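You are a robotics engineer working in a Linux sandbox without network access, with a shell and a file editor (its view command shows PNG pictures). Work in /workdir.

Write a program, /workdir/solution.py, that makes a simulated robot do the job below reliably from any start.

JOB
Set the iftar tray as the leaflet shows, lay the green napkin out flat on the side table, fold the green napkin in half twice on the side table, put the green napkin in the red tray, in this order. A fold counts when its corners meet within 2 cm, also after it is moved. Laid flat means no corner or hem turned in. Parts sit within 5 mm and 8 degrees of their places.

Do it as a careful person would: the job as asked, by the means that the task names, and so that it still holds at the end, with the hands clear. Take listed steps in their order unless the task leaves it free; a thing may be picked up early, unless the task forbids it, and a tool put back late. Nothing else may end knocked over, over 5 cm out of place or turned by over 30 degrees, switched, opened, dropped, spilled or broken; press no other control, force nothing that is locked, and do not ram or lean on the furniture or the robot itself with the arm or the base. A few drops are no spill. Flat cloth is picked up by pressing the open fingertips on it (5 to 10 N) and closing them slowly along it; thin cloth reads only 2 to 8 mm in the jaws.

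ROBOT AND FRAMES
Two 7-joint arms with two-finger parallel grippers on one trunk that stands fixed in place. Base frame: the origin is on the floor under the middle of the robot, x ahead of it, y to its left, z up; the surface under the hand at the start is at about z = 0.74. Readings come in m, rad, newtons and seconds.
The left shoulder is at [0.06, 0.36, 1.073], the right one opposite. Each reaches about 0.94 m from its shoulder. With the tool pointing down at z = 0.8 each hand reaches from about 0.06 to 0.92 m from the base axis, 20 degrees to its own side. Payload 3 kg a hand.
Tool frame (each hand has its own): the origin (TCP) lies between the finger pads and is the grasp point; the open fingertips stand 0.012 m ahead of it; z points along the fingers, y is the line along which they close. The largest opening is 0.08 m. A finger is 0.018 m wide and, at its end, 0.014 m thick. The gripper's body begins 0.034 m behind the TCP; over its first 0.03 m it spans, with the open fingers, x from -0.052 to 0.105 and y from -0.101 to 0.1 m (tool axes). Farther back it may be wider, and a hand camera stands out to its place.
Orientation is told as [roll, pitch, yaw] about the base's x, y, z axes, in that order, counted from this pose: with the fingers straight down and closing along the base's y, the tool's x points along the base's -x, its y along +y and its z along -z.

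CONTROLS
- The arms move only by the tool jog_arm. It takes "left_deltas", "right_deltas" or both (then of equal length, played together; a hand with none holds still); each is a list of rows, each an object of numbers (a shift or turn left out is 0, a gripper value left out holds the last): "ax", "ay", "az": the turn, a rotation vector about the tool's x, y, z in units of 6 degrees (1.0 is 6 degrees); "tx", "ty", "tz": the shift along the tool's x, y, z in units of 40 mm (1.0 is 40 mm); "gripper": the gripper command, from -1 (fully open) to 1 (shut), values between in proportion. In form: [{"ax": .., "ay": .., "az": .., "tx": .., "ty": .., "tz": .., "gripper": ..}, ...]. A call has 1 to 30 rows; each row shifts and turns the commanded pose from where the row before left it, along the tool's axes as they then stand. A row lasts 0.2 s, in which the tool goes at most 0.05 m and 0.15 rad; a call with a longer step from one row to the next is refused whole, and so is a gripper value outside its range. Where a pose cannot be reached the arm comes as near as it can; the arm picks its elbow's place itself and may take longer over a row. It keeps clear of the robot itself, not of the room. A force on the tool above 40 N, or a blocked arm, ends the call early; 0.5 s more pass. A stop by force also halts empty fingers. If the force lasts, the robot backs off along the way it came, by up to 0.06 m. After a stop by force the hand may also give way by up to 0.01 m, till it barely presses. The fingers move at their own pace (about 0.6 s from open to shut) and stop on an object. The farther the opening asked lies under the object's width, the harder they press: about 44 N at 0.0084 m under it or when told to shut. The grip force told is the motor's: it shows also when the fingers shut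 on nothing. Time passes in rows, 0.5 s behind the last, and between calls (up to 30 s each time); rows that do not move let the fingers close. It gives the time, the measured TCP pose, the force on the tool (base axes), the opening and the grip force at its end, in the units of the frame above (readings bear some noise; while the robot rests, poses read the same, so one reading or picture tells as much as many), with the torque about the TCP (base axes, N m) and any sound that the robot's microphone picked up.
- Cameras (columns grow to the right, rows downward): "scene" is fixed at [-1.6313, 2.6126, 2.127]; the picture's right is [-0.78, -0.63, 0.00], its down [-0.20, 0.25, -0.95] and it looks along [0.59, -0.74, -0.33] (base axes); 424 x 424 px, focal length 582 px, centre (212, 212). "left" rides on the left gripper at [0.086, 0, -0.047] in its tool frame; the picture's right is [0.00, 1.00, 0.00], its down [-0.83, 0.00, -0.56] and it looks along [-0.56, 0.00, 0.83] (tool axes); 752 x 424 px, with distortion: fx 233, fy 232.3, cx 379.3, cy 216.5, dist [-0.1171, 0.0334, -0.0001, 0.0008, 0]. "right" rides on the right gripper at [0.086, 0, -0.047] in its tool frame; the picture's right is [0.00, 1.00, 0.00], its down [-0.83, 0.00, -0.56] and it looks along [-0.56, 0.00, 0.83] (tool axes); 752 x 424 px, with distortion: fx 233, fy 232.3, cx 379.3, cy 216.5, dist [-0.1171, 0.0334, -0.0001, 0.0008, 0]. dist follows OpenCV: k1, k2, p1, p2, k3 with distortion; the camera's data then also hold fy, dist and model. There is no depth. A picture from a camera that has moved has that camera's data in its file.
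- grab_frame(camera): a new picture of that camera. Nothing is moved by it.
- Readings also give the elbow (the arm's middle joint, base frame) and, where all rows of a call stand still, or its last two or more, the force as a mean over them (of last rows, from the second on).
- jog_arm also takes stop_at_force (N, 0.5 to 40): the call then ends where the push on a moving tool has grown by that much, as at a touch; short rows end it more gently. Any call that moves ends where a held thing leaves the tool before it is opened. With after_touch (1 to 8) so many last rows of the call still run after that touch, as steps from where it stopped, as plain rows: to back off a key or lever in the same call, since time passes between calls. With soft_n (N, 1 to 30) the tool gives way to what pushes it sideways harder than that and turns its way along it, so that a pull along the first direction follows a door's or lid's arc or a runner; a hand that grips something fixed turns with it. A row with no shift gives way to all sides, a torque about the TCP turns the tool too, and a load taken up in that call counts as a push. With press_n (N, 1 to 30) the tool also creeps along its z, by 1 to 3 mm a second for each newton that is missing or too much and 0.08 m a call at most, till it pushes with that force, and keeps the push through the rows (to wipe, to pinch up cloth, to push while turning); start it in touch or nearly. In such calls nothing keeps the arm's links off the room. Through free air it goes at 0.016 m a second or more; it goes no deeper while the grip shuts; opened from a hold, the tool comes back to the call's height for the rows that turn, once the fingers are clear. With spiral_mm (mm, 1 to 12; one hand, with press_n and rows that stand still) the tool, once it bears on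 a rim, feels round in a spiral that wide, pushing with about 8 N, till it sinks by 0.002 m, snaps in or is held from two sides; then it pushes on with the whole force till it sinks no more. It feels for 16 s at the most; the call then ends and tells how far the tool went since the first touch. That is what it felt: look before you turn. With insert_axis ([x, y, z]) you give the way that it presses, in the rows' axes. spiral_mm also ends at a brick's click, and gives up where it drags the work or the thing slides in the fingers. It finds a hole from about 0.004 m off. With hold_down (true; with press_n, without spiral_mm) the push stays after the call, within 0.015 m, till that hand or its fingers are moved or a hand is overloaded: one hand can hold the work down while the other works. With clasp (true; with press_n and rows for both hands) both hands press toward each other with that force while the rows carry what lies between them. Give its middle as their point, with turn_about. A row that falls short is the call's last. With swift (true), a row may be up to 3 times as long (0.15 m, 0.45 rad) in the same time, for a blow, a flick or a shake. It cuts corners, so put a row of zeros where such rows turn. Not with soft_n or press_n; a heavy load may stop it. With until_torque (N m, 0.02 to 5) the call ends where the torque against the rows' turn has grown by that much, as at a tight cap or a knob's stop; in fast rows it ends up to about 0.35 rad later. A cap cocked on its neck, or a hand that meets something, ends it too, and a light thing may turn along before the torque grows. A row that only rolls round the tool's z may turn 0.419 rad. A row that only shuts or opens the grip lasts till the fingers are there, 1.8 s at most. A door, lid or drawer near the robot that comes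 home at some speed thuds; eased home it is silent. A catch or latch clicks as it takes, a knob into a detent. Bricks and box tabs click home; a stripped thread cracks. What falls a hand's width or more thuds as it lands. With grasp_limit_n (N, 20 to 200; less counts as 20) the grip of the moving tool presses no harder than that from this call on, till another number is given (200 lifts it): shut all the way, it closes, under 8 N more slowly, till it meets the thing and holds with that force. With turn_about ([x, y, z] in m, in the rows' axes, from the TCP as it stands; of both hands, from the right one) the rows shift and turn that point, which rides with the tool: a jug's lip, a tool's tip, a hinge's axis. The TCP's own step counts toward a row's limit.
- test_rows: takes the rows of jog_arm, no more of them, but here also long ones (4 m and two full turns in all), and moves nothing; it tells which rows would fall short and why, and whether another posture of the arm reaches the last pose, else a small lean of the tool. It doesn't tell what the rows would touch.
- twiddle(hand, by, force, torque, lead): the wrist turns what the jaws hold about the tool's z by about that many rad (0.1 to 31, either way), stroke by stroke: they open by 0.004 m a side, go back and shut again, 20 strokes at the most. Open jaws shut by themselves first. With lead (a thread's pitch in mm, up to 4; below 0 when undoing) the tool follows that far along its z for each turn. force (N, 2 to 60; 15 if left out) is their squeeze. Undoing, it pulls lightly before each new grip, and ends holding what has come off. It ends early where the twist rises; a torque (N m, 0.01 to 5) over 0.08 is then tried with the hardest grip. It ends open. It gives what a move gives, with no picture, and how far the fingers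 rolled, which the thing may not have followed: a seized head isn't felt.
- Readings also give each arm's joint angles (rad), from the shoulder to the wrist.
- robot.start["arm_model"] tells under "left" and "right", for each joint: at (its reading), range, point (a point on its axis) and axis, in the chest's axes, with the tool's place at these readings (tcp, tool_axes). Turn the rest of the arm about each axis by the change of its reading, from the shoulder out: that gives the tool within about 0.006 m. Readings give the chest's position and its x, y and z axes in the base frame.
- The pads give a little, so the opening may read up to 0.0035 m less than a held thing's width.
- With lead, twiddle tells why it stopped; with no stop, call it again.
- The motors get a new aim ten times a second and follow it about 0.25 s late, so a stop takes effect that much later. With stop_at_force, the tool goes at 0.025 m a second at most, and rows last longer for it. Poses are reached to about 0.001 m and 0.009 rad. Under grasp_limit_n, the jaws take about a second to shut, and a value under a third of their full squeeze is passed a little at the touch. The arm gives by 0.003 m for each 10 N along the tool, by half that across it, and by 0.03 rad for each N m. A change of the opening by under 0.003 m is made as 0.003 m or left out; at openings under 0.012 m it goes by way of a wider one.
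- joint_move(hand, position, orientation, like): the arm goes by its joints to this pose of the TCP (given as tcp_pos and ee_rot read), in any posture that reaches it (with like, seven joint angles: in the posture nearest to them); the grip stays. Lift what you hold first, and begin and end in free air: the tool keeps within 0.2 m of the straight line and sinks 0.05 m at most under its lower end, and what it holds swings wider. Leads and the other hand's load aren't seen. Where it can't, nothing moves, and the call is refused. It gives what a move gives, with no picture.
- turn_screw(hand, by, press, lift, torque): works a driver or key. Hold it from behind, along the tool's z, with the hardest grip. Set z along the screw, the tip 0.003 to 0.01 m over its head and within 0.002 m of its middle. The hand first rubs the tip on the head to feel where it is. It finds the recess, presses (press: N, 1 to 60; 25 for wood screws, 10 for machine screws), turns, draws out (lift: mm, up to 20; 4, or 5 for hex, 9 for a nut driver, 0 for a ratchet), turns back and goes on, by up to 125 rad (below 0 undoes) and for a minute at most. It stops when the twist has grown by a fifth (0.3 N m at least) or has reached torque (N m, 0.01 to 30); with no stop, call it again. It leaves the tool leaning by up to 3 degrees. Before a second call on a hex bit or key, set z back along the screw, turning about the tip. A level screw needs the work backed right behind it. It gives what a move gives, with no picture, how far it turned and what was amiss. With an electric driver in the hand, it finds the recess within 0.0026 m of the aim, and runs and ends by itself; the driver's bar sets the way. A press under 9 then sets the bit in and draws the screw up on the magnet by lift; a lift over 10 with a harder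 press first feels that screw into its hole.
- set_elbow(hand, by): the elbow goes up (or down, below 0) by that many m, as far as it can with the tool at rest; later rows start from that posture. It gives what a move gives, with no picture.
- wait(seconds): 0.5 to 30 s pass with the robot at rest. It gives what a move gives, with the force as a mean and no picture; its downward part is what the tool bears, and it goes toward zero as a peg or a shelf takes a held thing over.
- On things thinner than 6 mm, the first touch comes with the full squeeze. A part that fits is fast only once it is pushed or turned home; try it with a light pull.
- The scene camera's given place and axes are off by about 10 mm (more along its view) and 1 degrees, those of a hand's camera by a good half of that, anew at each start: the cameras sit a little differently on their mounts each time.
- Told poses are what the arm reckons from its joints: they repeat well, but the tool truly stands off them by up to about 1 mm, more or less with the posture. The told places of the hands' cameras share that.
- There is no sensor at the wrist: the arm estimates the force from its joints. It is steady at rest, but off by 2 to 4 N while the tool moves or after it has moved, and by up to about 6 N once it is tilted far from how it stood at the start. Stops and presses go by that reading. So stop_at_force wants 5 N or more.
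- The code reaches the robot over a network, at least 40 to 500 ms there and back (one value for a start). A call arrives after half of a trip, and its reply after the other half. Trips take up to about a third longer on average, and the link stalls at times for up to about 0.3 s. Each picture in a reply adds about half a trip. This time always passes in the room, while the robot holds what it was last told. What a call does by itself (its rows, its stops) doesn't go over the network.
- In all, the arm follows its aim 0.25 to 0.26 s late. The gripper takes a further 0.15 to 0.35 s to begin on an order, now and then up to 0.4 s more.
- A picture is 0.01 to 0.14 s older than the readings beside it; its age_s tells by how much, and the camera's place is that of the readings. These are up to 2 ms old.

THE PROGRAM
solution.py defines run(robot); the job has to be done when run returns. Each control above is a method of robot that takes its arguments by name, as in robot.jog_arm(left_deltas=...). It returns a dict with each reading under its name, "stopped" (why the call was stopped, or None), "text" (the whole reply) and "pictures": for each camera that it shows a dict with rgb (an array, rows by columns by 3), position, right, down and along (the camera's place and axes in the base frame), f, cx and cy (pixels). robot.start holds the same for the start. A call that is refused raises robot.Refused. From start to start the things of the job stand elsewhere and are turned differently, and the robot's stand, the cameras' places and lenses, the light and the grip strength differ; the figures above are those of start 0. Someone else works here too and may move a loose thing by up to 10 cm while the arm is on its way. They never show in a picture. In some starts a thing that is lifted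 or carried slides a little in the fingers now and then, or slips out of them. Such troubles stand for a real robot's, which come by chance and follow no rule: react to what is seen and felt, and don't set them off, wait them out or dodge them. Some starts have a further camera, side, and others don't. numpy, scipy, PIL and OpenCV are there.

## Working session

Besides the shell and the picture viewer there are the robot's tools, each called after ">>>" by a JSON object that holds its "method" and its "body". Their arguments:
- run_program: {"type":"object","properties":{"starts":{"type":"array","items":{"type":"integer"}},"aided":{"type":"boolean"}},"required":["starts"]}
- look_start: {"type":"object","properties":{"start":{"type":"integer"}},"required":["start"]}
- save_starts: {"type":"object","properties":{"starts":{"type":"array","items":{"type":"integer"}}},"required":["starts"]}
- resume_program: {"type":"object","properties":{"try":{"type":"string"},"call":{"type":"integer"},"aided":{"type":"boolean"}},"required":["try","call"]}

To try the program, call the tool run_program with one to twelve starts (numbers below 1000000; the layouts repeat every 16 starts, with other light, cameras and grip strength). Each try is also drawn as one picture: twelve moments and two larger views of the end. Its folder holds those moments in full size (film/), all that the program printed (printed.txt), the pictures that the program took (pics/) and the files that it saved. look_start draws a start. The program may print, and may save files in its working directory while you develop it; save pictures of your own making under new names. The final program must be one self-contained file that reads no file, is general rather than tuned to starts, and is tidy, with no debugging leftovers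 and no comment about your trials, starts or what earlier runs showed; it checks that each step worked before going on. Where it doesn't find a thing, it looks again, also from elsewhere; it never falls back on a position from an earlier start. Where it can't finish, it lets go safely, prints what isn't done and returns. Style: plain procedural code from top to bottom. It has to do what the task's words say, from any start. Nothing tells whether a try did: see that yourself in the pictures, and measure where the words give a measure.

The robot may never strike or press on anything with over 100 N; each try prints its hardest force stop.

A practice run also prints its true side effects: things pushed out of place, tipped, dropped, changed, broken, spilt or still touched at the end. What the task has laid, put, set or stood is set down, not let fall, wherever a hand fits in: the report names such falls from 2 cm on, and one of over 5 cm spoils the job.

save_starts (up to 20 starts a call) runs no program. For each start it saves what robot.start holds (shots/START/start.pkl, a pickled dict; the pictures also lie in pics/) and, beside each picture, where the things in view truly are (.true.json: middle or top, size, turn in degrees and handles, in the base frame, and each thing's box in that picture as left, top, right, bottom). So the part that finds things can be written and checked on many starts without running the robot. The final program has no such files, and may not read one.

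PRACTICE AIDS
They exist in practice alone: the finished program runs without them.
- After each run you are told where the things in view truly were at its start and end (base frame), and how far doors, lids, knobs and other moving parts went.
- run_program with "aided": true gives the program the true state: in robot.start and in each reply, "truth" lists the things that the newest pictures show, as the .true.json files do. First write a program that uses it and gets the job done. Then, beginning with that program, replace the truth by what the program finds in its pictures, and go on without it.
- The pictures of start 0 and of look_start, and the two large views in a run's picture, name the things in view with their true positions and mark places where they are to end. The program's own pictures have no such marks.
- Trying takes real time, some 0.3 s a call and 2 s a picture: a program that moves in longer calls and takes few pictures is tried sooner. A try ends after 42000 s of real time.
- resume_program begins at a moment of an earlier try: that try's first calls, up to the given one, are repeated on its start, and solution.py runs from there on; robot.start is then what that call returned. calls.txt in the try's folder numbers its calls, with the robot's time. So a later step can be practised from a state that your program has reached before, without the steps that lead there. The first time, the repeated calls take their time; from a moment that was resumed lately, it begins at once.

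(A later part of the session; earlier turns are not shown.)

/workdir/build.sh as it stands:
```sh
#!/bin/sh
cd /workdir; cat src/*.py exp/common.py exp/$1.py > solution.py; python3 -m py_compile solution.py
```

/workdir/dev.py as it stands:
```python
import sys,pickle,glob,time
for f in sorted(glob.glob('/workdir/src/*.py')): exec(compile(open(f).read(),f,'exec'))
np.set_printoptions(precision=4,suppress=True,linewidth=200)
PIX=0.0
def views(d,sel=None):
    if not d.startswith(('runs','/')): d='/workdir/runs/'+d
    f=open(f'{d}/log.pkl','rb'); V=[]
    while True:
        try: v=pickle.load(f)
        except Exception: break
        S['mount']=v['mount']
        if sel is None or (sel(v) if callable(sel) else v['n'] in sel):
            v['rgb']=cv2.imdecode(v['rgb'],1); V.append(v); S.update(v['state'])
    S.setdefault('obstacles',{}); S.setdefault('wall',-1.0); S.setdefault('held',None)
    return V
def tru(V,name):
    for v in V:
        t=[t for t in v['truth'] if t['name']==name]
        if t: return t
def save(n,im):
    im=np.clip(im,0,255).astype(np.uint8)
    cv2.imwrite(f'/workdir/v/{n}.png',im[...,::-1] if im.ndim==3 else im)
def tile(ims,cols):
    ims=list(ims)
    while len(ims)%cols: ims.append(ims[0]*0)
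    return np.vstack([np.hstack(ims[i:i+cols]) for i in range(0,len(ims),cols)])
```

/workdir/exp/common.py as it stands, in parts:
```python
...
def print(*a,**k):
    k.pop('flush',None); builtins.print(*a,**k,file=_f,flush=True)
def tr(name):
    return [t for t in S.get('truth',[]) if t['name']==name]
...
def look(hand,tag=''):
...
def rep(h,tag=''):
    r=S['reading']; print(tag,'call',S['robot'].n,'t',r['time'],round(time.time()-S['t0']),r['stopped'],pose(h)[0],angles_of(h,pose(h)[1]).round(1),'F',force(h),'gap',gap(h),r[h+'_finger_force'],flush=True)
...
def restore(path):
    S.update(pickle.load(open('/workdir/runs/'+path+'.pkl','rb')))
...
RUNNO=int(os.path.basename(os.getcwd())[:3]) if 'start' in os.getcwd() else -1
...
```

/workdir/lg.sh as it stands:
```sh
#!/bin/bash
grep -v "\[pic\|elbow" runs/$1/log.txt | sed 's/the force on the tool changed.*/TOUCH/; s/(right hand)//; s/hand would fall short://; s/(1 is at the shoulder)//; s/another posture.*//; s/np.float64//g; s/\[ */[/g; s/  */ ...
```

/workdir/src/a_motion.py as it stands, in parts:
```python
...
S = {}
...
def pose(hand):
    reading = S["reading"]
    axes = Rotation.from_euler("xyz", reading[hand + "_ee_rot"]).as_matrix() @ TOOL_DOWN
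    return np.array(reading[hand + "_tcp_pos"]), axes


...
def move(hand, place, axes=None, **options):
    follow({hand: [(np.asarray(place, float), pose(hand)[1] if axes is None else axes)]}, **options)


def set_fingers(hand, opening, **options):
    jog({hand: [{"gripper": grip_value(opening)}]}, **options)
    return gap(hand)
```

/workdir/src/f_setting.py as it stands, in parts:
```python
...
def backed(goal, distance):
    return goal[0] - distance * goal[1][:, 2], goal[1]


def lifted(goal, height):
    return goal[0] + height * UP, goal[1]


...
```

View /workdir/v/a.png

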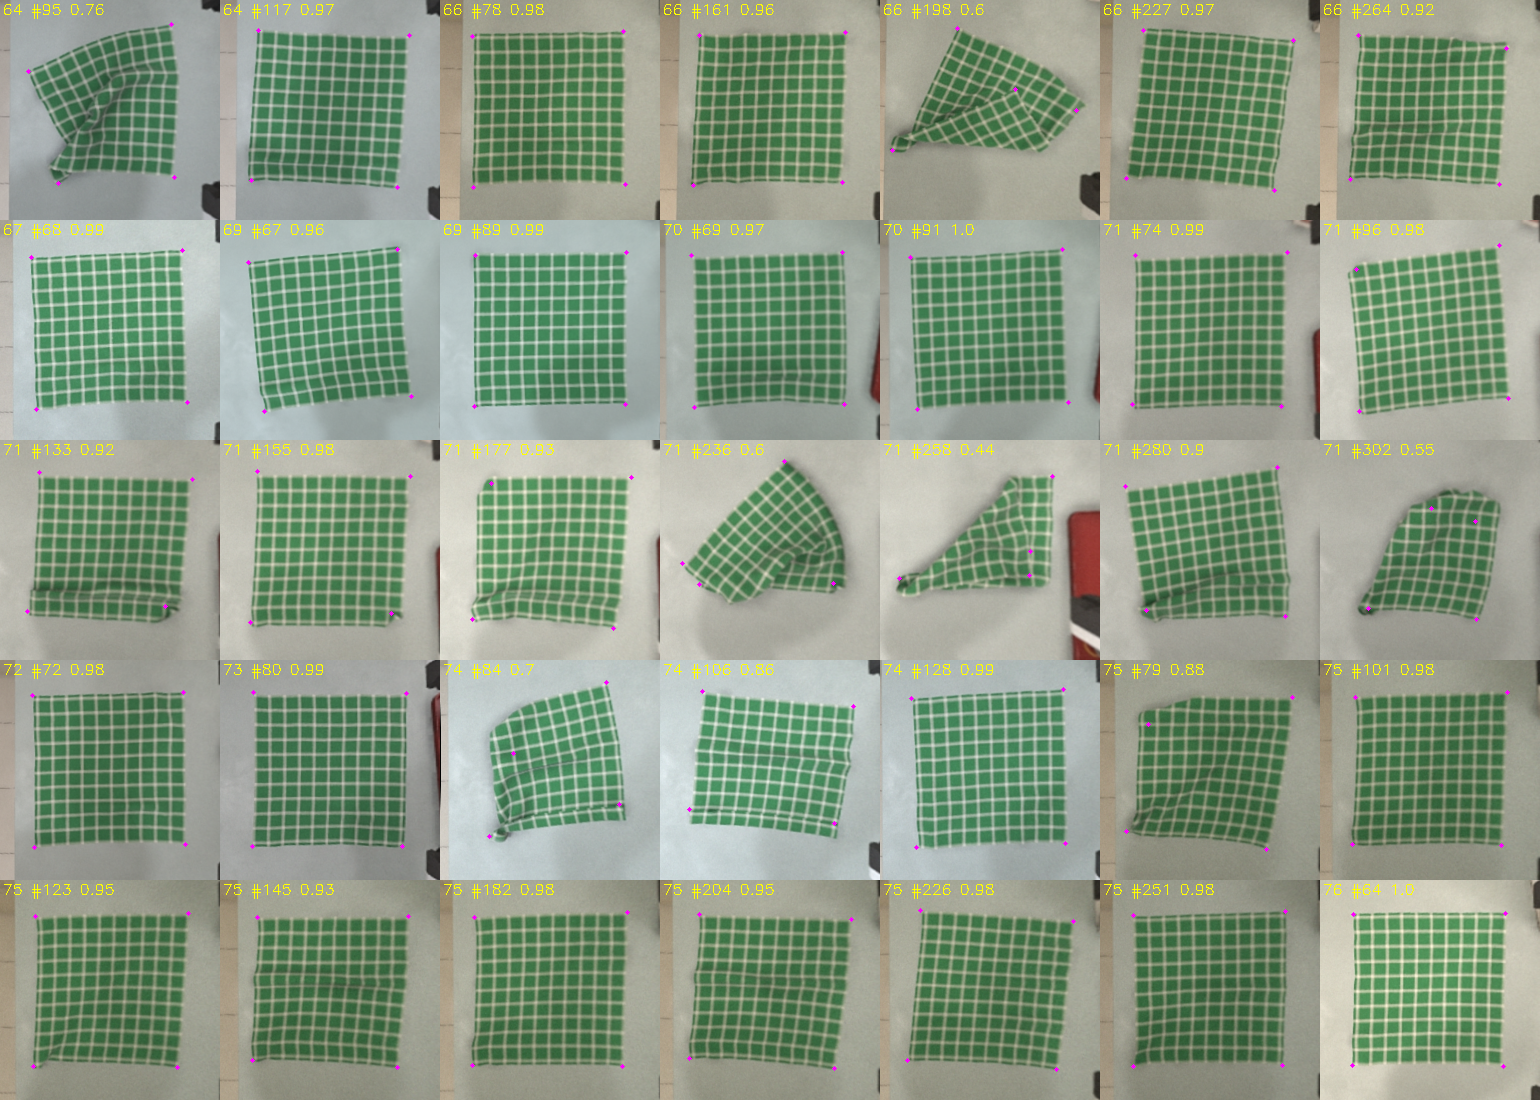

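```bash
cd /workdir; cat > t50.py <<'E'
exec(open('dev.py').read())
for d in sum([sorted(glob.glob(f'runs/{r}_start*')) for r in sys.argv[1:]],[]):
    out=[]
    for v in views(d,lambda v:v['tag'].endswith('see_napkin')):
        t=[t for t in v['truth'] if t['name']=='green napkin']
        if not t: continue
        C=np.array(t[0]['own_corners'])[:,:2]; o=t[0]['lies_open']
        if o<.85: out.append(f'({o})'); continue
        k=np.argmin(C@[1,-1]); 
        out.append(f"[{o} nl={k} d02={1000*np.linalg.norm(C[0]-C[2]):.0f} d13={1000*np.linalg.norm(C[1]-C[3]):.0f}]")
    print(d[5:],' '.join(out))
E
python t50.py 110 092 093 090 2>&1 | cut -c1-420
```

```text
110_start64 (0.32) (0.32) (0.76) [0.97 nl=0 d02=428 d13=419] (0.27) (0.26)
110_start65 
110_start66 (0.3) [0.98 nl=1 d02=426 d13=432] (0.28) (0.25) (0.17) (0.21) (0.29) [0.96 nl=0 d02=431 d13=410] (0.6) (0.26) [0.97 nl=2 d02=434 d13=414] [0.92 nl=0 d02=407 d13=410]
110_start67 (0.27) [0.99 nl=1 d02=426 d13=432] (0.26) (0.27)
110_start69 (0.28) [0.96 nl=1 d02=423 d13=420] [0.99 nl=0 d02=434 d13=424] (0.26) (0.26)
110_start70 (0.29) [0.97 nl=1 d02=426 d13=429] [1.0 nl=3 d02=428 d13=433] (0.26) (0.27)
110_start71 (0.36) [0.99 nl=0 d02=433 d13=420] [0.98 nl=0 d02=435 d13=399] [0.92 nl=0 d02=423 d13=369] [0.98 nl=0 d02=433 d13=390] [0.93 nl=0 d02=426 d13=378] (0.28) (0.6) (0.44) [0.9 nl=3 d02=412 d13=388] (0.55)
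110_start72 (0.29) [0.98 nl=1 d02=426 d13=431] (0.26) (0.27)
110_start73 (0.3) [0.99 nl=1 d02=428 d13=433] (0.27) (0.26)
110_start74 (0.32) (0.7) [0.86 nl=1 d02=375 d13=387] [0.99 nl=1 d02=422 d13=431] (0.27) (0.27)
110_start75 (0.33) (0.33) [0.88 nl=0 d02=427 d13=343] [0.98 nl=0 d02=434 d13=416] [0.95 nl=0 d02=436 d13=414] [0.93 nl=0 d02=425 d13=410] [0.98 nl=0 d02=436 d13=419] [0.95 nl=0 d02=428 d13=410] [0.98 nl=0 d02=432 d13=418] (0.27) [0.98 nl=2 d02=433 d13=423] (0.26) (0.27) (0.27) (0.19)
110_start76 (0.38) [1.0 nl=1 d02=426 d13=432] (0.27) (0.27)
092_start49 (0.36) (0.32) (0.33) [0.94 nl=0 d02=425 d13=417] (0.26) (0.26) [0.98 nl=1 d02=416 d13=434] (0.26) (0.26)
093_start51 
093_start53 (0.28) (0.33) [0.96 nl=2 d02=433 d13=409] (0.26) (0.26)
093_start54 (0.29) (0.29) [0.94 nl=0 d02=423 d13=415] (0.67) (0.75) (0.5) [0.91 nl=1 d02=402 d13=415]
093_start55 (0.36) (0.36) [0.94 nl=0 d02=426 d13=411] [0.99 nl=0 d02=437 d13=424] (0.28) (0.29) [1.0 nl=1 d02=431 d13=434] (0.27) (0.27) [0.98 nl=0 d02=431 d13=426] (0.27) [0.88 nl=2 d02=419 d13=364]
093_start56 (0.29) [0.99 nl=1 d02=426 d13=435] (0.27) (0.26)
093_start57 (0.3) (0.84) (0.28) (0.26) (0.26) (0.74) (0.34)
093_start59 (0.33) (0.38) (0.38) (0.62) (0.21) (0.57) [0.95 nl=2 d02=418 d13=422] (0.26) (0.27)
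093_start61 
093_start62 (0.37) (0.44) [0.97 nl=0 d02=438 d13=418] (0.27) (0.27)
093_start63 (0.39) [0.98 nl=1 d02=427 d13=430] (0.27) (0.26)
093_start68 (0.31) [0.99 nl=1 d02=424 d13=434] (0.27) (0.27)
090_start48 (0.32) [0.99 nl=1 d02=427 d13=432] [0.99 nl=0 d02=434 d13=427]
090_start50 (0.3) [1.0 nl=1 d02=428 d13=434] [0.98 nl=0 d02=432 d13=420]
090_start51 (0.27) (0.28) (0.56) (0.81)
090_start53 (0.28) (0.41) (0.36) (0.31)
090_start54 (0.29) (0.29) [0.88 nl=0 d02=422 d13=389] [0.99 nl=0 d02=430 d13=418]
090_start56 (0.29) (0.3) (0.25) (0.3)
090_start57 (0.3) (0.5) (0.5) (0.49)
090_start58 (0.32) [1.0 nl=1 d02=426 d13=435] [0.98 nl=0 d02=428 d13=425]
090_start59 (0.33) (0.24) (0.24) (0.25)
090_start60 (0.38) (0.38) [0.98 nl=0 d02=434 d13=417] (0.42) [0.96 nl=0 d02=433 d13=394]
090_start62 (0.37) (0.46) (0.48) (0.48)
090_start68 (0.31) (0.31) (0.31) (0.32) (0.33)
```

```bash
cd /workdir; ./lg.sh 110_start65 | sed -n '/SET 4/,$p' | grep -v "^TRUE\|^ joints" | cut -c1-200 | head -110
```

```text
SET 4 call 155
 fit take 1 date 0.44 [0.412 -0.56 0.759] e[0 0 0] 0/0 y-1
 fit take 2 date 0.44 [0.412 -0.56 0.759] e[0 0 0] 0/0 y-1
 fingers call 162 t 185.8 284 None [0.4114 -0.557 0.7661] [97.5 -23.7 -2.9] F [0.9 -0.6 -0.1] gap 0.0294 20.4
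 fit check_seat 1 bowl 0.51 [0.63 -0.215 0.757] e[0 -2 1] 0/0
set_next_part broke off: the date is not in the fingers.
 ! 176 jog_arm stopped in row 8 : TOUCH
 fingers call 177 t 205.7 322 None [0.4101 -0.5563 0.7659] [97.4 -23.9 -3. ] F [-0.3 -1.3 -0.9] gap 0.0449 0.0
survey date 0.52 [0.411 -0.559 0.756] e[1 0 -3] 19/0 y-1 | date 0.49 [0.45 -0.441 0.755] e[0 1 -4] 15/0 y8 | date 0.49 [0.387 -0.608 0.749] e[0 0 -4] 22/27 y-1
 fit take 1 date 0.49 [0.449 -0.442 0.759] e[-1 0 0] 0/0 y-1
 fit take 2 date 0.49 [0.449 -0.442 0.759] e[-1 0 0] 0/0 y-1
 fingers call 208 t 247.5 383 None [0.4494 -0.4421 0.7656] [-32.6 -0.1 0.1] F [-0.7 0. 0.9] gap 0.0152 20.0
 fingers call 217 t 257.2 399 None [0.4701 -0.4699 0.7662] [12.1 -0.2 -0.1] F [0.6 0.6 1.3] gap 0.0212 0.0
 fit look_closer 2 date 0.53 [0.468 -0.47 0.759] e[0 0 0] 0/0 y-1
SET 4 call 224
 fit take 1 date 0.50 [0.468 -0.471 0.759] e[0 -1 0] 0/0 y0
 fit take 2 date 0.50 [0.468 -0.471 0.759] e[0 -1 0] 0/0 y0
 fingers call 231 t 276.4 421 None [0.4674 -0.4679 0.7662] [101.8 -23.9 -5. ] F [0.6 -1.1 -0.3] gap 0.0315 19.8
 fit check_seat 1 bowl 0.53 [0.631 -0.214 0.757] e[1 -1 1] 0/0
 fingers call 241 t 290.0 451 None [0.632 -0.2106 0.7775] [81. -35.8 5.7] F [-0.1 -0.2 0.5] gap 0.0375 0.0
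 fit dates_in_bowl 2 date 0.55 [0.632 -0.216 0.757] e[1 0 0] 0/0 y-0
 fit dates_in_bowl 2 date 0.25 [0.633 -0.2 0.757] e[2 16 0] 0/0 y8
 fit dates_in_bowl 2 date 0.27 [0.638 -0.2 0.757] e[7 16 0] 0/0 y3
 fit dates_in_bowl 2 date 0.18 [0.625 -0.233 0.757] e[-6 -17 0] 0/0 y10
 fit dates_in_bowl 2 date 0.18 [0.626 -0.237 0.757] e[-5 -21 0] 0/0 y2
SET 5 call 248
 fit take 1 date 0.48 [0.386 -0.612 0.757] e[-1 -4 4] 36/27 y-1
 fit take 2 date 0.45 [0.387 -0.608 0.753] e[0 0 0] 29/27 y-4
 fingers call 255 t 311.4 488 None [0.3869 -0.6071 0.7592] [78.6 -0. -0.1] F [0.1 -0.4 0.3] gap 0.014 19.7
 fingers call 264 t 321.0 513 None [0.4699 -0.4693 0.7698] [78.6 0.1 -0.1] F [-0.7 -0.8 0.9] gap 0.0198 0.1
 fit look_closer 2 date 0.47 [0.472 -0.464 0.759] e[0 0 0] 0/0 y1
SET 5 call 271
 fit look_closer 2 date 0.51 [0.471 -0.464 0.759] e[-1 0 0] 0/0 y1
 fit take 1 date 0.47 [0.471 -0.465 0.759] e[-1 -1 0] 0/0 y1
 fit take 2 date 0.47 [0.471 -0.465 0.759] e[-1 -1 0] 0/0 y1
 fingers call 286 t 348.1 552 None [0.4694 -0.4641 0.7663] [-11.2 -2.6 -13.6] F [-0.2 -1.6 -1.3] gap 0.0288 19.7
set_next_part broke off: the date is not in the fingers.
 fingers call 293 t 354.8 564 None [0.4694 -0.4638 0.767 ] [-11.1 -2.5 -13.8] F [1.5 -0.8 0.3] gap 0.0444 0.1
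 fit dates_in_bowl 2 date 0.56 [0.632 -0.216 0.757] e[1 0 0] 0/0 y-1
 fit dates_in_bowl 2 date 0.29 [0.641 -0.201 0.757] e[10 15 0] 0/0 y-3
 fit dates_in_bowl 2 date 0.26 [0.634 -0.2 0.757] e[3 16 0] 0/0 y7
 fit dates_in_bowl 2 date 0.25 [0.634 -0.2 0.757] e[3 16 0] 0/0 y10
 fit dates_in_bowl 2 date 0.19 [0.628 -0.238 0.757] e[-3 -22 0] 0/0 y0
 fit dates_in_bowl 2 date 0.17 [0.627 -0.233 0.757] e[-4 -17 0] 0/0 y-10
 fit dates_in_bowl 2 date 0.19 [0.627 -0.234 0.757] e[-4 -18 0] 0/0 y-17
survey date 0.53 [0.41 -0.559 0.757] e[0 0 -2] 21/0 y6 | date 0.49 [0.472 -0.463 0.756] e[0 1 -3] 25/0 y-5
 fit look_closer 2 date 0.55 [0.411 -0.559 0.758] e[1 0 -1] 19/0 y-1
 fit take 1 date 0.54 [0.41 -0.559 0.759] e[0 0 0] 0/0 y0
 fit take 2 date 0.54 [0.41 -0.559 0.759] e[0 0 0] 0/0 y0
 fingers call 332 t 406.3 632 None [0.41 -0.5586 0.7658] [8.5 0. -0. ] F [-0.9 -0.7 0. ] gap 0.014 19.4
 fingers call 341 t 416.2 650 None [0.4302 -0.5496 0.7663] [68.4 -0.3 0.1] F [0. 0.6 -0.3] gap 0.0198 0.0
 fit look_closer 2 date 0.45 [0.43 -0.55 0.759] e[0 0 0] 0/0 y1
SET 5 call 348
 fit look_closer 2 date 0.52 [0.43 -0.55 0.755] e[0 0 -4] 29/0 y8
 fit take 1 date 0.47 [0.432 -0.542 0.753] e[2 8 -6] 34/0 y-3
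 fit take 2 date 0.45 [0.43 -0.55 0.754] e[0 0 -5] 24/0 y3
 ! 362 jog_arm stopped in row 18 : TOUCH
set_next_part broke off: a move was stopped (stopped in row 18 : TOUCH
 fit dates_in_bowl 2 date 0.55 [0.631 -0.216 0.757] e[0 0 0] 0/0 y-0
 fit dates_in_bowl 2 date 0.29 [0.638 -0.2 0.757] e[7 16 0] 0/0 y8
 fit dates_in_bowl 2 date 0.27 [0.637 -0.2 0.757] e[6 16 0] 0/0 y9
 fit dates_in_bowl 2 date 0.20 [0.628 -0.238 0.757] e[-3 -22 0] 0/0 y5
 fit dates_in_bowl 2 date 0.28 [0.638 -0.2 0.757] e[7 16 0] 0/0 y11
 fit dates_in_bowl 2 date 0.18 [0.629 -0.235 0.757] e[-2 -19 0] 0/0 y-16
 fit dates_in_bowl 2 date 0.20 [0.628 -0.238 0.757] e[-3 -22 0] 0/0 y5
survey date 0.51 [0.472 -0.463 0.756] e[0 1 -3] 16/0 y-4 | date 0.51 [0.43 -0.549 0.757] e[0 1 -2] 26/0 y-2
 fit look_closer 2 date 0.50 [0.472 -0.463 0.754] e[0 1 -5] 26/0 y-6
 fit take 1 date 0.54 [0.474 -0.457 0.749] e[2 7 -10] 0/0 y0
 fit take 2 date 0.42 [0.472 -0.464 0.759] e[0 0 0] 0/0 y-2
 fingers call 401 t 498.6 754 None [0.4718 -0.4642 0.7653] [76.8 -0.3 0.2] F [-0.8 -1.5 0.5] gap 0.0136 20.0
 fingers call 410 t 507.4 768 None [0.4695 -0.4696 0.7664] [76.8 0.2 0.1] F [-1.5 -0.3 0.6] gap 0.0196 0.0
 fit look_closer 2 date 0.42 [0.47 -0.469 0.759] e[0 -1 0] 0/0 y1
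SET 5 call 417
 fit look_closer 2 date 0.50 [0.47 -0.468 0.756] e[0 0 -3] 27/0 y-6
 fit take 1 date 0.55 [0.472 -0.462 0.749] e[2 6 -10] 0/0 y0
 fit take 2 date 0.42 [0.47 -0.469 0.759] e[0 -1 0] 0/0 y-1
 fingers call 432 t 537.9 805 None [0.4695 -0.4688 0.7648] [76. 0.1 -0. ] F [0. -0.5 -0.4] gap 0.0136 20.2
 fingers call 441 t 546.5 820 None [0.4696 -0.4696 0.7656] [76.5 0.1 0. ] F [-0.5 -1.2 0.3] gap 0.0196 0.0
 fit look_closer 2 date 0.41 [0.47 -0.47 0.759] e[0 0 0] 0/0 y0
SET 5 call 448
 fit look_closer 2 date 0.52 [0.431 -0.55 0.755] e[1 0 -4] 27/0 y8
 fit take 1 date 0.50 [0.432 -0.542 0.749] e[2 8 -10] 0/0 y1
 fit take 2 date 0.45 [0.431 -0.55 0.754] e[1 0 -5] 24/0 y7
 ! 462 jog_arm stopped in row 18 : TOUCH
set_next_part broke off: a move was stopped (stopped in row 18 : TOUCH
 fit dates_in_bowl 2 date 0.57 [0.631 -0.216 0.757] e[0 0 0] 0/0 y-0
 fit dates_in_bowl 2 date 0.28 [0.634 -0.199 0.757] e[3 17 0] 0/0 y8
 fit dates_in_bowl 2 date 0.28 [0.634 -0.199 0.757] e[3 17 0] 0/0 y8
 fit dates_in_bowl 2 date 0.20 [0.626 -0.237 0.757] e[-5 -21 0] 0/0 y-0
 fit dates_in_bowl 2 date 0.28 [0.634 -0.199 0.757] e[3 17 0] 0/0 y11
 fit dates_in_bowl 2 date 0.20 [0.624 -0.237 0.757] e[-7 -21 0] 0/0 y-6
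 fit dates_in_bowl 2 date 0.20 [0.63 -0.235 0.757] e[-1 -19 0] 0/0 y25
survey date 0.50 [0.43 -0.549 0.758] e[0 1 -1] 26/0 y-2 | date 0.49 [0.469 -0.469 0.757] e[-1 1 -2] 17/0 y-1
 fit look_closer 2 date 0.52 [0.47 -0.469 0.753] e[0 1 -6] 25/0 y-6
 fit take 1 date 0.54 [0.472 -0.462 0.749] e[2 8 -10] 0/0 y-0
 fit take 2 date 0.41 [0.47 -0.47 0.759] e[0 0 0] 0/0 y-1
 fingers call 501 t 629.3 930 None [0.4694 -0.4698 0.7654] [75.4 -0.3 -0.2] F [-0.4 -0.9 2.1] gap 0.0136 19.6
 fingers call 510 t 637.9 947 None [0.47 -0.4693 0.7656] [75.9 0.3 0.2] F [-0.8 0.1 -0.1] gap 0.0196 0.1
 fit look_closer 2 date 0.41 [0.47 -0.469 0.759] e[0 0 0] 0/0 y1
SET 5 call 517
 fit look_closer 2 date 0.52 [0.431 -0.55 0.754] e[1 0 -5] 26/0 y8
 fit take 1 date 0.54 [0.433 -0.539 0.75 ] e[3 11 -9] 15/0 y1
 fit take 2 date 0.45 [0.431 -0.55 0.754] e[1 0 -5] 22/0 y6
 fingers call 532 t 669.8 990 None [0.4302 -0.5501 0.7628] [73.9 -0. -0.1] F [-0.4 -1.1 3. ] gap 0.014 20.3
 fingers call 541 t 678.7 1008 None [0.43 -0.5502 0.7707] [59.6 -0.3 0.2] F [0.4 -1. -0.4] gap 0.02 0.1
 fit look_closer 2 date 0.45 [0.43 -0.55 0.759] e[0 0 0] 0/0 y0
SET 5 call 548
 fit look_closer 2 date 0.51 [0.476 -0.47 0.752] e[1 0 -7] 23/0 y-5
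 fit take 1 date 0.53 [0.478 -0.463 0.749] e[3 7 -10] 0/0 y1
 fit take 2 date 0.40 [0.475 -0.47 0.759] e[0 0 0] 0/0 y-0
```

```bash
cd /workdir; cat dev.py | head -40; ls runs/110_start65; python - <<'E'
exec(open('dev.py').read())
vs=views('runs/110_start65',lambda v:True)
last=None
for v in vs:
    ds=[t for t in v['truth'] if t['name']=='date']
    keys=set(k for t in ds for k in t)
    if keys!=last: print(v['n'],v['tag'],keys); last=keys
print([t for t in vs[-1]['truth'] if t['name']=='date'])
print([t for t in vs[12]['truth'] if t['name']=='date'])
E
for d in runs/110_start* runs/093_start* runs/109_start*; do echo -n "${d#runs/}: "; ./lg.sh ${d#runs/} | sed -n '/SET 4/,/SET 7/p' | grep "^ fingers" | awk '$NF>5{printf "%s/%s ",$(NF-1),$NF}' | cut -c1-200; echo; done
```

```text
import sys,pickle,glob,time
for f in sorted(glob.glob('/workdir/src/*.py')): exec(compile(open(f).read(),f,'exec'))
np.set_printoptions(precision=4,suppress=True,linewidth=200)
PIX=0.0
def views(d,sel=None):
    if not d.startswith(('runs','/')): d='/workdir/runs/'+d
    f=open(f'{d}/log.pkl','rb'); V=[]
    while True:
        try: v=pickle.load(f)
        except Exception: break
        S['mount']=v['mount']
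        if sel is None or (sel(v) if callable(sel) else v['n'] in sel):
            v['rgb']=cv2.imdecode(v['rgb'],1); V.append(v); S.update(v['state'])
    S.setdefault('obstacles',{}); S.setdefault('wall',-1.0); S.setdefault('held',None)
    return V
def tru(V,name):
    for v in V:
        t=[t for t in v['truth'] if t['name']==name]
        if t: return t
def save(n,im):
    im=np.clip(im,0,255).astype(np.uint8)
    cv2.imwrite(f'/workdir/v/{n}.png',im[...,::-1] if im.ndim==3 else im)
def tile(ims,cols):
    ims=list(ims)
    while len(ims)%cols: ims.append(ims[0]*0)
    return np.vstack([np.hstack(ims[i:i+cols]) for i in range(0,len(ims),cols)])
calls.txt
film
film.png
log.pkl
log.txt
pics
printed.txt
room.pkl
set107.pkl
set131.pkl
set155.pkl
set224.pkl
set248.pkl
set271.pkl
set348.pkl
set417.pkl
set448.pkl
set517.pkl
set548.pkl
set579.pkl
set610.pkl
set641.pkl
set672.pkl
set703.pkl
set734.pkl
set765.pkl
set796.pkl
set83.pkl
solution.py
0 _go/attempt/look_round/find_tray {'yaw', 'size', 'tilt', 'foot_top_z', 'name', 'centre'}
[{'name': 'date', 'centre': [0.469, -0.47, 0.759], 'size': [0.036, 0.018, 0.017], 'yaw': 73.0, 'tilt': 0, 'foot_top_z': [0.75, 0.767]}, {'name': 'date', 'centre': [0.631, -0.216, 0.757], 'size': [0.036, 0.018, 0.017], 'yaw': 171.0, 'tilt': 0, 'foot_top_z': [0.748, 0.765]}, {'name': 'date', 'centre': [0.43, -0.55, 0.759], 'size': [0.036, 0.018, 0.017], 'yaw': 63.0, 'tilt': 0, 'foot_top_z': [0.75, 0.767]}]
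[{'name': 'date', 'centre': [0.387, -0.608, 0.753], 'size': [0.036, 0.018, 0.017], 'yaw': 82.0, 'tilt': 27, 'foot_top_z': [0.737, 0.769]}, {'name': 'date', 'centre': [0.45, -0.442, 0.759], 'size': [0.036, 0.018, 0.017], 'yaw': 133.0, 'tilt': 0, 'foot_top_z': [0.75, 0.767]}, {'name': 'date', 'centre': [0.412, -0.56, 0.759], 'size': [0.036, 0.018, 0.017], 'yaw': 8.0, 'tilt': 0, 'foot_top_z': [0.75, 0.767]}]
110_start64: 0.033/18.1 0.0332/17.7 0.0158/18.4 0.0332/17.9 

110_start65: 0.0294/20.4 0.0152/20.0 0.0315/19.8 0.014/19.7 0.0288/19.7 0.014/19.4 0.0136/20.0 0.0136/20.2 0.0136/19.6 0.014/20.3 0.0136/20.1 0.0138/19.4 0.0138/20.6 0.0138/20.2 0.0136/20.2 0.0138/20.4 0.0136/19.9

110_start66: 0.0326/17.0 0.0328/17.1 0.0323/17.2 

110_start67: 0.0332/18.4 0.0331/19.0 0.033/18.7 

110_start69: 0.0328/19.3 0.0156/17.5 0.0326/19.0 0.0328/17.7 

110_start70: 0.0329/19.3 0.0154/18.7 0.0329/17.6 0.0329/18.6 

110_start71: 0.0331/15.9 0.0331/15.3 0.0158/16.4 0.0329/16.5 

110_start72: 0.0325/15.7 0.0328/17.7 0.0157/18.2 0.033/16.9 

110_start73: 0.0333/17.8 0.0159/17.9 0.0333/17.6 0.0333/17.3 

110_start74: 0.0329/18.1 0.0159/20.5 0.0333/18.4 0.0329/19.1 

110_start75: 0.033/17.5 0.0153/18.1 0.033/17.1 0.0329/16.4 

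110_start76: 0.0329/16.1 0.0327/15.7 0.0327/19.4 

093_start51: 0.033/16.3 0.0333/16.0 0.0337/14.0 0.033/17.4 

093_start53: 0.0324/17.0 0.0158/16.5 0.0323/17.3 0.0158/17.1 0.0324/16.9 

093_start54: 0.0328/18.8 0.016/18.9 0.0152/16.1 0.0324/16.3 0.0324/19.7 0.0152/17.4 0.032/17.1 

093_start55: 0.033/19.1 0.033/18.4 0.033/18.9 

093_start56: 0.0324/16.7 0.0327/17.6 0.0157/17.5 0.0327/18.1 

093_start57: 0.0157/18.7 0.0328/18.3 0.0328/18.1 0.0328/19.3 

093_start59: 0.0333/16.9 0.0154/17.6 0.0333/17.0 0.033/16.8 

093_start61: 0.032/19.8 0.0317/21.2 0.0146/20.9 0.0311/18.7 

093_start62: 0.0326/20.2 0.0325/18.2 0.0331/15.7 

093_start63: 0.0325/16.5 0.0328/15.3 0.0319/17.7 0.0328/15.9 

093_start68: 0.033/16.1 0.0156/17.1 0.0333/15.8 0.033/15.9 

109_start51: 0.033/17.5 0.0333/16.8 0.0316/16.4 0.033/16.2 
```

```bash
cd /workdir; grep -n "def set_fingers" -A8 src/a_motion.py; grep -n "def grip_value" -A3 src/a_motion.py; sed -n 1,75p exp/common.py | cut -c1-220; sed -n 155,165p runs/110_start65/calls.txt | cut -c1-200; ./lg.sh 110_start65 | grep "^ fingers" | head -8
```

```text
216:def set_fingers(hand, opening, **options):
217-    jog({hand: [{"gripper": grip_value(opening)}]}, **options)
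218-    return gap(hand)
99:def grip_value(opening):
100-    return float(np.clip(1 - 2 * opening / MAX_GAP, -1, 1))
101-
102-


import pickle, time, builtins, sys, traceback
np.set_printoptions(precision=4,suppress=True,linewidth=200)
cv2.setNumThreads(1)
_f=open('log.txt','w'); _p=open('log.pkl','wb')
def print(*a,**k):
    k.pop('flush',None); builtins.print(*a,**k,file=_f,flush=True)
def tr(name):
    return [t for t in S.get('truth',[]) if t['name']==name]
def _truth(r):
    if r.get('truth'):
        names={t['name'] for t in r['truth']}
        S['truth']=[t for t in S.get('truth',[]) if t['name'] not in names]+r['truth']
def look(hand,tag=''):
    r=S['robot'].grab_frame(camera=hand); _truth(r)
    v=dict(r['pictures'][hand],hand=hand,tool=pose(hand),gap=gap(hand))
    S['npic']=S.get('npic',-1)+1
    who='/'.join(f.name for f in traceback.extract_stack()[:-1] if f.name in globals() and f.name not in('run','main','_run'))
    pickle.dump(dict(v,rgb=cv2.imencode('.png',v['rgb'])[1],truth=r.get('truth'),poses={h:pose(h) for h in HANDS},tag=tag or who,n=S['npic'],mount={h:m.copy() for h,m in S['mount'].items()},state={k:S[k] for k in ('tray'
    print(f"  [pic {S['npic']} {hand} call {S['robot'].n} t {S['reading']['time']} {who}]")
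    v['n']=S['npic']
    return v
def rep(h,tag=''):
    r=S['reading']; print(tag,'call',S['robot'].n,'t',r['time'],round(time.time()-S['t0']),r['stopped'],pose(h)[0],angles_of(h,pose(h)[1]).round(1),'F',force(h),'gap',gap(h),r[h+'_finger_force'],flush=True)
def nap():
    n=tr('green napkin')[0]; print('   napkin',n['own_corners'],n['lies_open'],n['top_z']); return np.array(n['own_corners']),np.array(n['centre'])
def keep(name):
    pickle.dump({k:v for k,v in S.items() if k not in('robot','reading','t0','npic')},open(f'{name}.pkl','wb'))
def restore(path):
    S.update(pickle.load(open('/workdir/runs/'+path+'.pkl','rb')))
class Wrap:
    def __init__(s,r): s.r=r; s.n=0
    def __getattr__(s,k):
        a=getattr(s.r,k)
        if k in('start','Refused'): return a
        def f(**kw):
            s.n+=1; r=a(**kw); _truth(r)
            extra=[l for l in r['text'].split('\n') if not l.startswith(('time','left_','right_','chest','head pan','taken','left joints','right joints','stops so far'))]
            if extra and 'every row is in reach' not in r['text']: print('    !',s.n,k,' | '.join(extra)[:300])
            if 'right_elbow' in r and r['right_elbow'][1]<min(-0.47,S.get('elb',0)-0.01): S['elb']=r['right_elbow'][1]; print('    elbow',s.n,r['right_elbow'],[f.name for f in traceback.extract_stack()][-6:-2])
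            return r
        return f
_run=globals().get('run')
def run(robot):
    robot=Wrap(robot)
    S.update(robot=robot,reading=robot.start,truth=robot.start.get('truth',[]),t0=time.time(),mount={h:np.zeros(6) for h in HANDS},obstacles={},wall=-1.0,table=(0.0,1.0),held=None,loose=[],set=[],tried=[],margin=.004)
    try: (globals().get('main') or _run)(robot)
    except Exception as e: print("EXC",repr(e),[(f.name,f.lineno) for f in traceback.extract_tb(e.__traceback__)][1:])
_TRAYS=np.array([[.552,-.247],[.529,-.245],[.491,-.283],[.422,-.032],[.424,-.219],[.45,-.042],[.49,-.126],[.411,-.118],[.537,-.228],[.464,.047],[.423,-.036],[.448,-.175],[.42,-.087],[.542,-.252],[.447,-.12],[.434,-.162]]
def layout():
    c=[t for t in tr('red tray') if 'centre' in t][0]['centre']; return int(np.linalg.norm(_TRAYS-c[:2],axis=1).argmin())
import os
START=int(os.getcwd().split('start')[-1]) if 'start' in os.getcwd() else -1
def spy(name,after=None):
    f=globals()[name]
    def g(*a,**k):
        short=lambda x:'{..}' if isinstance(x,dict) else '[..]' if isinstance(x,list) and x and isinstance(x[0],dict) else np.round(x,4) if isinstance(x,float) else x
        r=f(*a,**k); print(f"{name} call {S['robot'].n} t {S['reading']['time']}:",*[short(x) for x in a],'->',short(r))
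        if after: after(r,*a)
        return r
    globals()[name]=g
def true_room():
    T=[t for t in tr('red tray') if 'centre' in t][0]; note_tray(np.r_[T['centre'][:2],T['yaw']])
    L=tr('iftar tray leaflet')[0]; note_leaflet(np.r_[placed(np.r_[L['centre'][:2],L['yaw']],[0,-0.096]),L['yaw']])
    tb=tr('side table')[0]['top']; S['table']=(tb[0]-0.409,tb[1]+0.6185); S['wall']=tb[1]-0.61
RUNNO=int(os.path.basename(os.getcwd())[:3]) if 'start' in os.getcwd() else -1
def seen(n,*a):
    F,sd,ms=rectangle_of(n); print('   area',round(n['area']/0.09,3),n['whole'],F.round(3),(sd*1000).round(),(ms*1000).round())
    if tr('green napkin'):
        C,c=nap(); print('   dist',sorted(int(1000*np.linalg.norm(a-b)) for a,b in itertools.combinations(C,2)))
def rel(r,*a):
    if tr('green napkin'):
        C=np.array(tr('green napkin')[0]['own_corners']); print('   rel',((C-pose('left')[0])@turn(UP,angles_of('left',pose('left')[1])[0])*1000).round().astype(int).tolist())
def spy_cloth():
155 173.0 s grab_frame
156 175.3 s test_rows
157 175.5 s test_rows
158 179.3 s jog_arm
159 179.4 s grab_frame
160 180.2 s test_rows
161 184.2 s jog_arm
162 185.8 s jog_arm
163 185.9 s test_rows
164 187.1 s jog_arm
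165 188.3 s test_rows
 fingers call 66 t 71.5 104 None [0.5235 -0.6066 0.763 ] [75. 16.5 -0.2] F [-0.5 -2. 1.1] gap 0.0584 19.5
 fingers call 76 t 82.7 127 None [0.6169 -0.3128 0.7608] [45.3 -0.2 -0.4] F [1.1 -1.1 0.5] gap 0.0743 0.1
 fingers call 90 t 99.7 149 None [0.6704 -0.5851 0.8262] [30.1 -0.1 -0. ] F [0.3 0.5 1.2] gap 0.0566 20.3
 fingers call 100 t 109.5 167 None [0.6165 -0.3131 0.8231] [45. -0.3 -0.1] F [-0.2 -0.4 1.2] gap 0.0727 0.0
 fingers call 114 t 126.8 190 None [0.6396 -0.466 0.7807] [30.3 0.3 0.2] F [-0.4 0. -0.8] gap 0.0154 19.8
 fingers call 124 t 137.3 208 None [0.6166 -0.3133 0.8675] [44.6 0.6 0.6] F [-0.8 -2.1 1.1] gap 0.0308 0.0
 fingers call 138 t 154.7 234 None [0.5182 -0.415 0.7767] [29.9 -5.8 -3.3] F [0.8 1. 3.9] gap 0.0046 20.6
 fingers call 148 t 168.2 260 None [0.5983 -0.1953 0.7768] [60.3 -3.7 -6.8] F [-0.3 -0.2 -0.1] gap 0.0196 0.1
```

```bash
cd /workdir; cat > exp/e32.py <<'E'
def main(robot):
    restore('110_start65/set155')
    floor={111:0.0,112:0.0325,113:0.0335}.get(RUNNO,0.032)
    goal=pose('right')
    set_fingers('right',floor,grasp_limit_n=20); rep('right','shut')
    move('right',*lifted(goal,0.035),step=0.015); rep('right','up'); print(tr('date'))
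    for _ in range(3):
        S['reading']=robot.wait(seconds=3); rep('right','wait')
    look('right'); print([t['centre'] for t in tr('date')])
    move('right',*lifted(goal,0.002),step=0.01); set_fingers('right',0.045); move('right',*backed(goal,0.06),step=0.015)
E
./build.sh e32
```

```text
(no output)
```

>>> {"method": "resume_program", "body": {"try": "110_start65", "call": 161, "aided": true}}

```text
start 65: the program ran to its end; ended at 202 s after 12 calls; force stops 0; side effects: date broken; picture: runs/111_start65/film.png
truly, at the start (base frame, m): red tray middle [0.529, -0.246, 0.748], turned -99.0 degrees; steel coaster middle [0.523, -0.606, 0.755], turned 19.0 degrees; tea glass middle [0.67, -0.584, 0.794], turned -171.0 degrees; glass cover middle [0.64, -0.466, 0.766], turned -90.0 degrees; date bowl middle [0.539, -0.449, 0.762], turned 81.0 degrees; date middle [0.387, -0.608, 0.753], turned 82.0 degrees; date middle [0.45, -0.442, 0.759], turned 133.0 degrees; date middle [0.412, -0.56, 0.759], turned 8.0 degrees; green napkin middle [0.53, -0.015, 0.754], its own corners [[0.491, -0.026, 0.741], [0.456, 0.033, 0.757], [0.534, 0.103, 0.77], [0.599, -0.123, 0.741]], 36% lying open; side table top [0.725, -0.265, 0.74], turned -90.0 degrees; red tray top [0.475, -0.237, 0.744], turned -99.0 degrees; wooden board middle [0.53, -0.51, 0.745], turned -90.0 degrees; iftar tray leaflet middle [0.834, -0.257, 0.873], turned -86.0 degrees
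truly, at the end (base frame, m): red tray middle [0.529, -0.246, 0.748], turned -99.0 degrees; steel coaster middle [0.615, -0.314, 0.752], turned -10.0 degrees; tea glass middle [0.616, -0.313, 0.792], turned -156.0 degrees; glass cover middle [0.616, -0.313, 0.846], turned -73.0 degrees; date bowl middle [0.63, -0.213, 0.756], turned 109.0 degrees; date middle [0.387, -0.608, 0.753], turned 83.0 degrees; date middle [0.45, -0.442, 0.759], turned 133.0 degrees; date middle [0.412, -0.56, 0.759], turned 8.0 degrees; green napkin middle [0.53, -0.015, 0.754], its own corners [[0.491, -0.026, 0.741], [0.456, 0.033, 0.757], [0.534, 0.103, 0.77], [0.599, -0.123, 0.741]], 36% lying open; side table top [0.725, -0.265, 0.74], turned -90.0 degrees; red tray top [0.475, -0.237, 0.744], turned -99.0 degrees; wooden board middle [0.53, -0.51, 0.745], turned -90.0 degrees
```

>>> {"method": "resume_program", "body": {"try": "110_start65", "call": 161, "aided": true}}

```text
start 65: the program ran to its end; ended at 202 s after 12 calls; force stops 0; side effects: none; picture: runs/112_start65/film.png
truly, at the start (base frame, m): red tray middle [0.529, -0.246, 0.748], turned -99.0 degrees; steel coaster middle [0.523, -0.606, 0.755], turned 19.0 degrees; tea glass middle [0.67, -0.584, 0.794], turned -171.0 degrees; glass cover middle [0.64, -0.466, 0.766], turned -90.0 degrees; date bowl middle [0.539, -0.449, 0.762], turned 81.0 degrees; date middle [0.387, -0.608, 0.753], turned 82.0 degrees; date middle [0.45, -0.442, 0.759], turned 133.0 degrees; date middle [0.412, -0.56, 0.759], turned 8.0 degrees; green napkin middle [0.53, -0.015, 0.754], its own corners [[0.491, -0.026, 0.741], [0.456, 0.033, 0.757], [0.534, 0.103, 0.77], [0.599, -0.123, 0.741]], 36%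 lying open; side table top [0.725, -0.265, 0.74], turned -90.0 degrees; red tray top [0.475, -0.237, 0.744], turned -99.0 degrees; wooden board middle [0.53, -0.51, 0.745], turned -90.0 degrees; iftar tray leaflet middle [0.834, -0.257, 0.873], turned -86.0 degrees
truly, at the end (base frame, m): red tray middle [0.529, -0.246, 0.748], turned -99.0 degrees; tea glass middle [0.616, -0.313, 0.792], turned -156.0 degrees; glass cover middle [0.616, -0.313, 0.846], turned -73.0 degrees; date bowl middle [0.63, -0.213, 0.756], turned 109.0 degrees; date middle [0.387, -0.608, 0.753], turned 83.0 degrees; date middle [0.45, -0.442, 0.759], turned 133.0 degrees; date middle [0.411, -0.561, 0.759], turned 8.0 degrees; green napkin middle [0.53, -0.015, 0.754], its own corners [[0.491, -0.026, 0.741], [0.456, 0.033, 0.757], [0.534, 0.103, 0.77], [0.599, -0.123, 0.741]], 36% lying open; side table top [0.725, -0.265, 0.74], turned -90.0 degrees; red tray top [0.475, -0.237, 0.744], turned -99.0 degrees; wooden board middle [0.53, -0.51, 0.745], turned -90.0 degrees
```

```bash
cd /workdir; for r in 111 112; do cut -c1-200 runs/${r}_start65/log.txt | head -14; done
```

```text
shut call 1 t 185.8 2 None [ 0.4114 -0.557   0.7662] [ 97.4 -23.7  -2.9] F [ 0.9 -0.6 -0.1] gap 0.0294 20.1
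up call 3 t 187.1 4 None [ 0.411  -0.5574  0.8013] [ 97.4 -23.7  -2.9] F [0.3 0.1 0.3] gap 0.029 20.2
[{'name': 'date', 'centre': [0.387, -0.608, 0.753], 'size': [0.036, 0.018, 0.017], 'yaw': 83.0, 'tilt': 27, 'foot_top_z': [0.737, 0.769]}, {'name': 'date', 'centre': [0.45, -0.442, 0.759], 'size': [0.
wait call 4 t 190.7 9 None [ 0.4112 -0.5572  0.8013] [ 97.4 -23.7  -2.9] F [0.  0.2 0.5] gap 0.029 20.4
wait call 5 t 194.3 14 None [ 0.4112 -0.5572  0.8013] [ 97.4 -23.7  -2.9] F [0.  0.2 0.5] gap 0.029 20.2
wait call 6 t 197.9 19 None [ 0.4112 -0.5572  0.8013] [ 97.4 -23.7  -2.9] F [0.1 0.2 0.5] gap 0.029 19.8
  [pic 0 right call 7 t 197.9 ]
[[0.387, -0.608, 0.753], [0.45, -0.442, 0.759], [0.412, -0.56, 0.794]]
shut call 1 t 185.3 1 None [ 0.4114 -0.5571  0.7662] [ 97.4 -23.7  -2.9] F [ 0.7 -0.6 -0.1] gap 0.0345 4.1
up call 3 t 186.6 4 None [ 0.4112 -0.5563  0.801 ] [ 97.4 -23.6  -2.8] F [ 0.  -2.1 -0.7] gap 0.0345 4.1
[{'name': 'date', 'centre': [0.387, -0.608, 0.753], 'size': [0.036, 0.018, 0.017], 'yaw': 83.0, 'tilt': 27, 'foot_top_z': [0.737, 0.769]}, {'name': 'date', 'centre': [0.45, -0.442, 0.759], 'size': [0.
wait call 4 t 190.2 8 None [ 0.4113 -0.5562  0.8011] [ 97.4 -23.7  -2.9] F [-0.2 -1.9 -0.5] gap 0.0345 4.3
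wait call 5 t 193.8 13 None [ 0.4113 -0.5562  0.8011] [ 97.4 -23.7  -2.9] F [-0.3 -1.8 -0.6] gap 0.0345 3.8
wait call 6 t 197.5 17 None [ 0.4113 -0.5562  0.8011] [ 97.4 -23.7  -2.9] F [ 0.  -1.9 -0.6] gap 0.0345 4.3
  [pic 0 right call 7 t 197.5 ]
[[0.387, -0.608, 0.753], [0.45, -0.442, 0.759], [0.412, -0.559, 0.794]]
```

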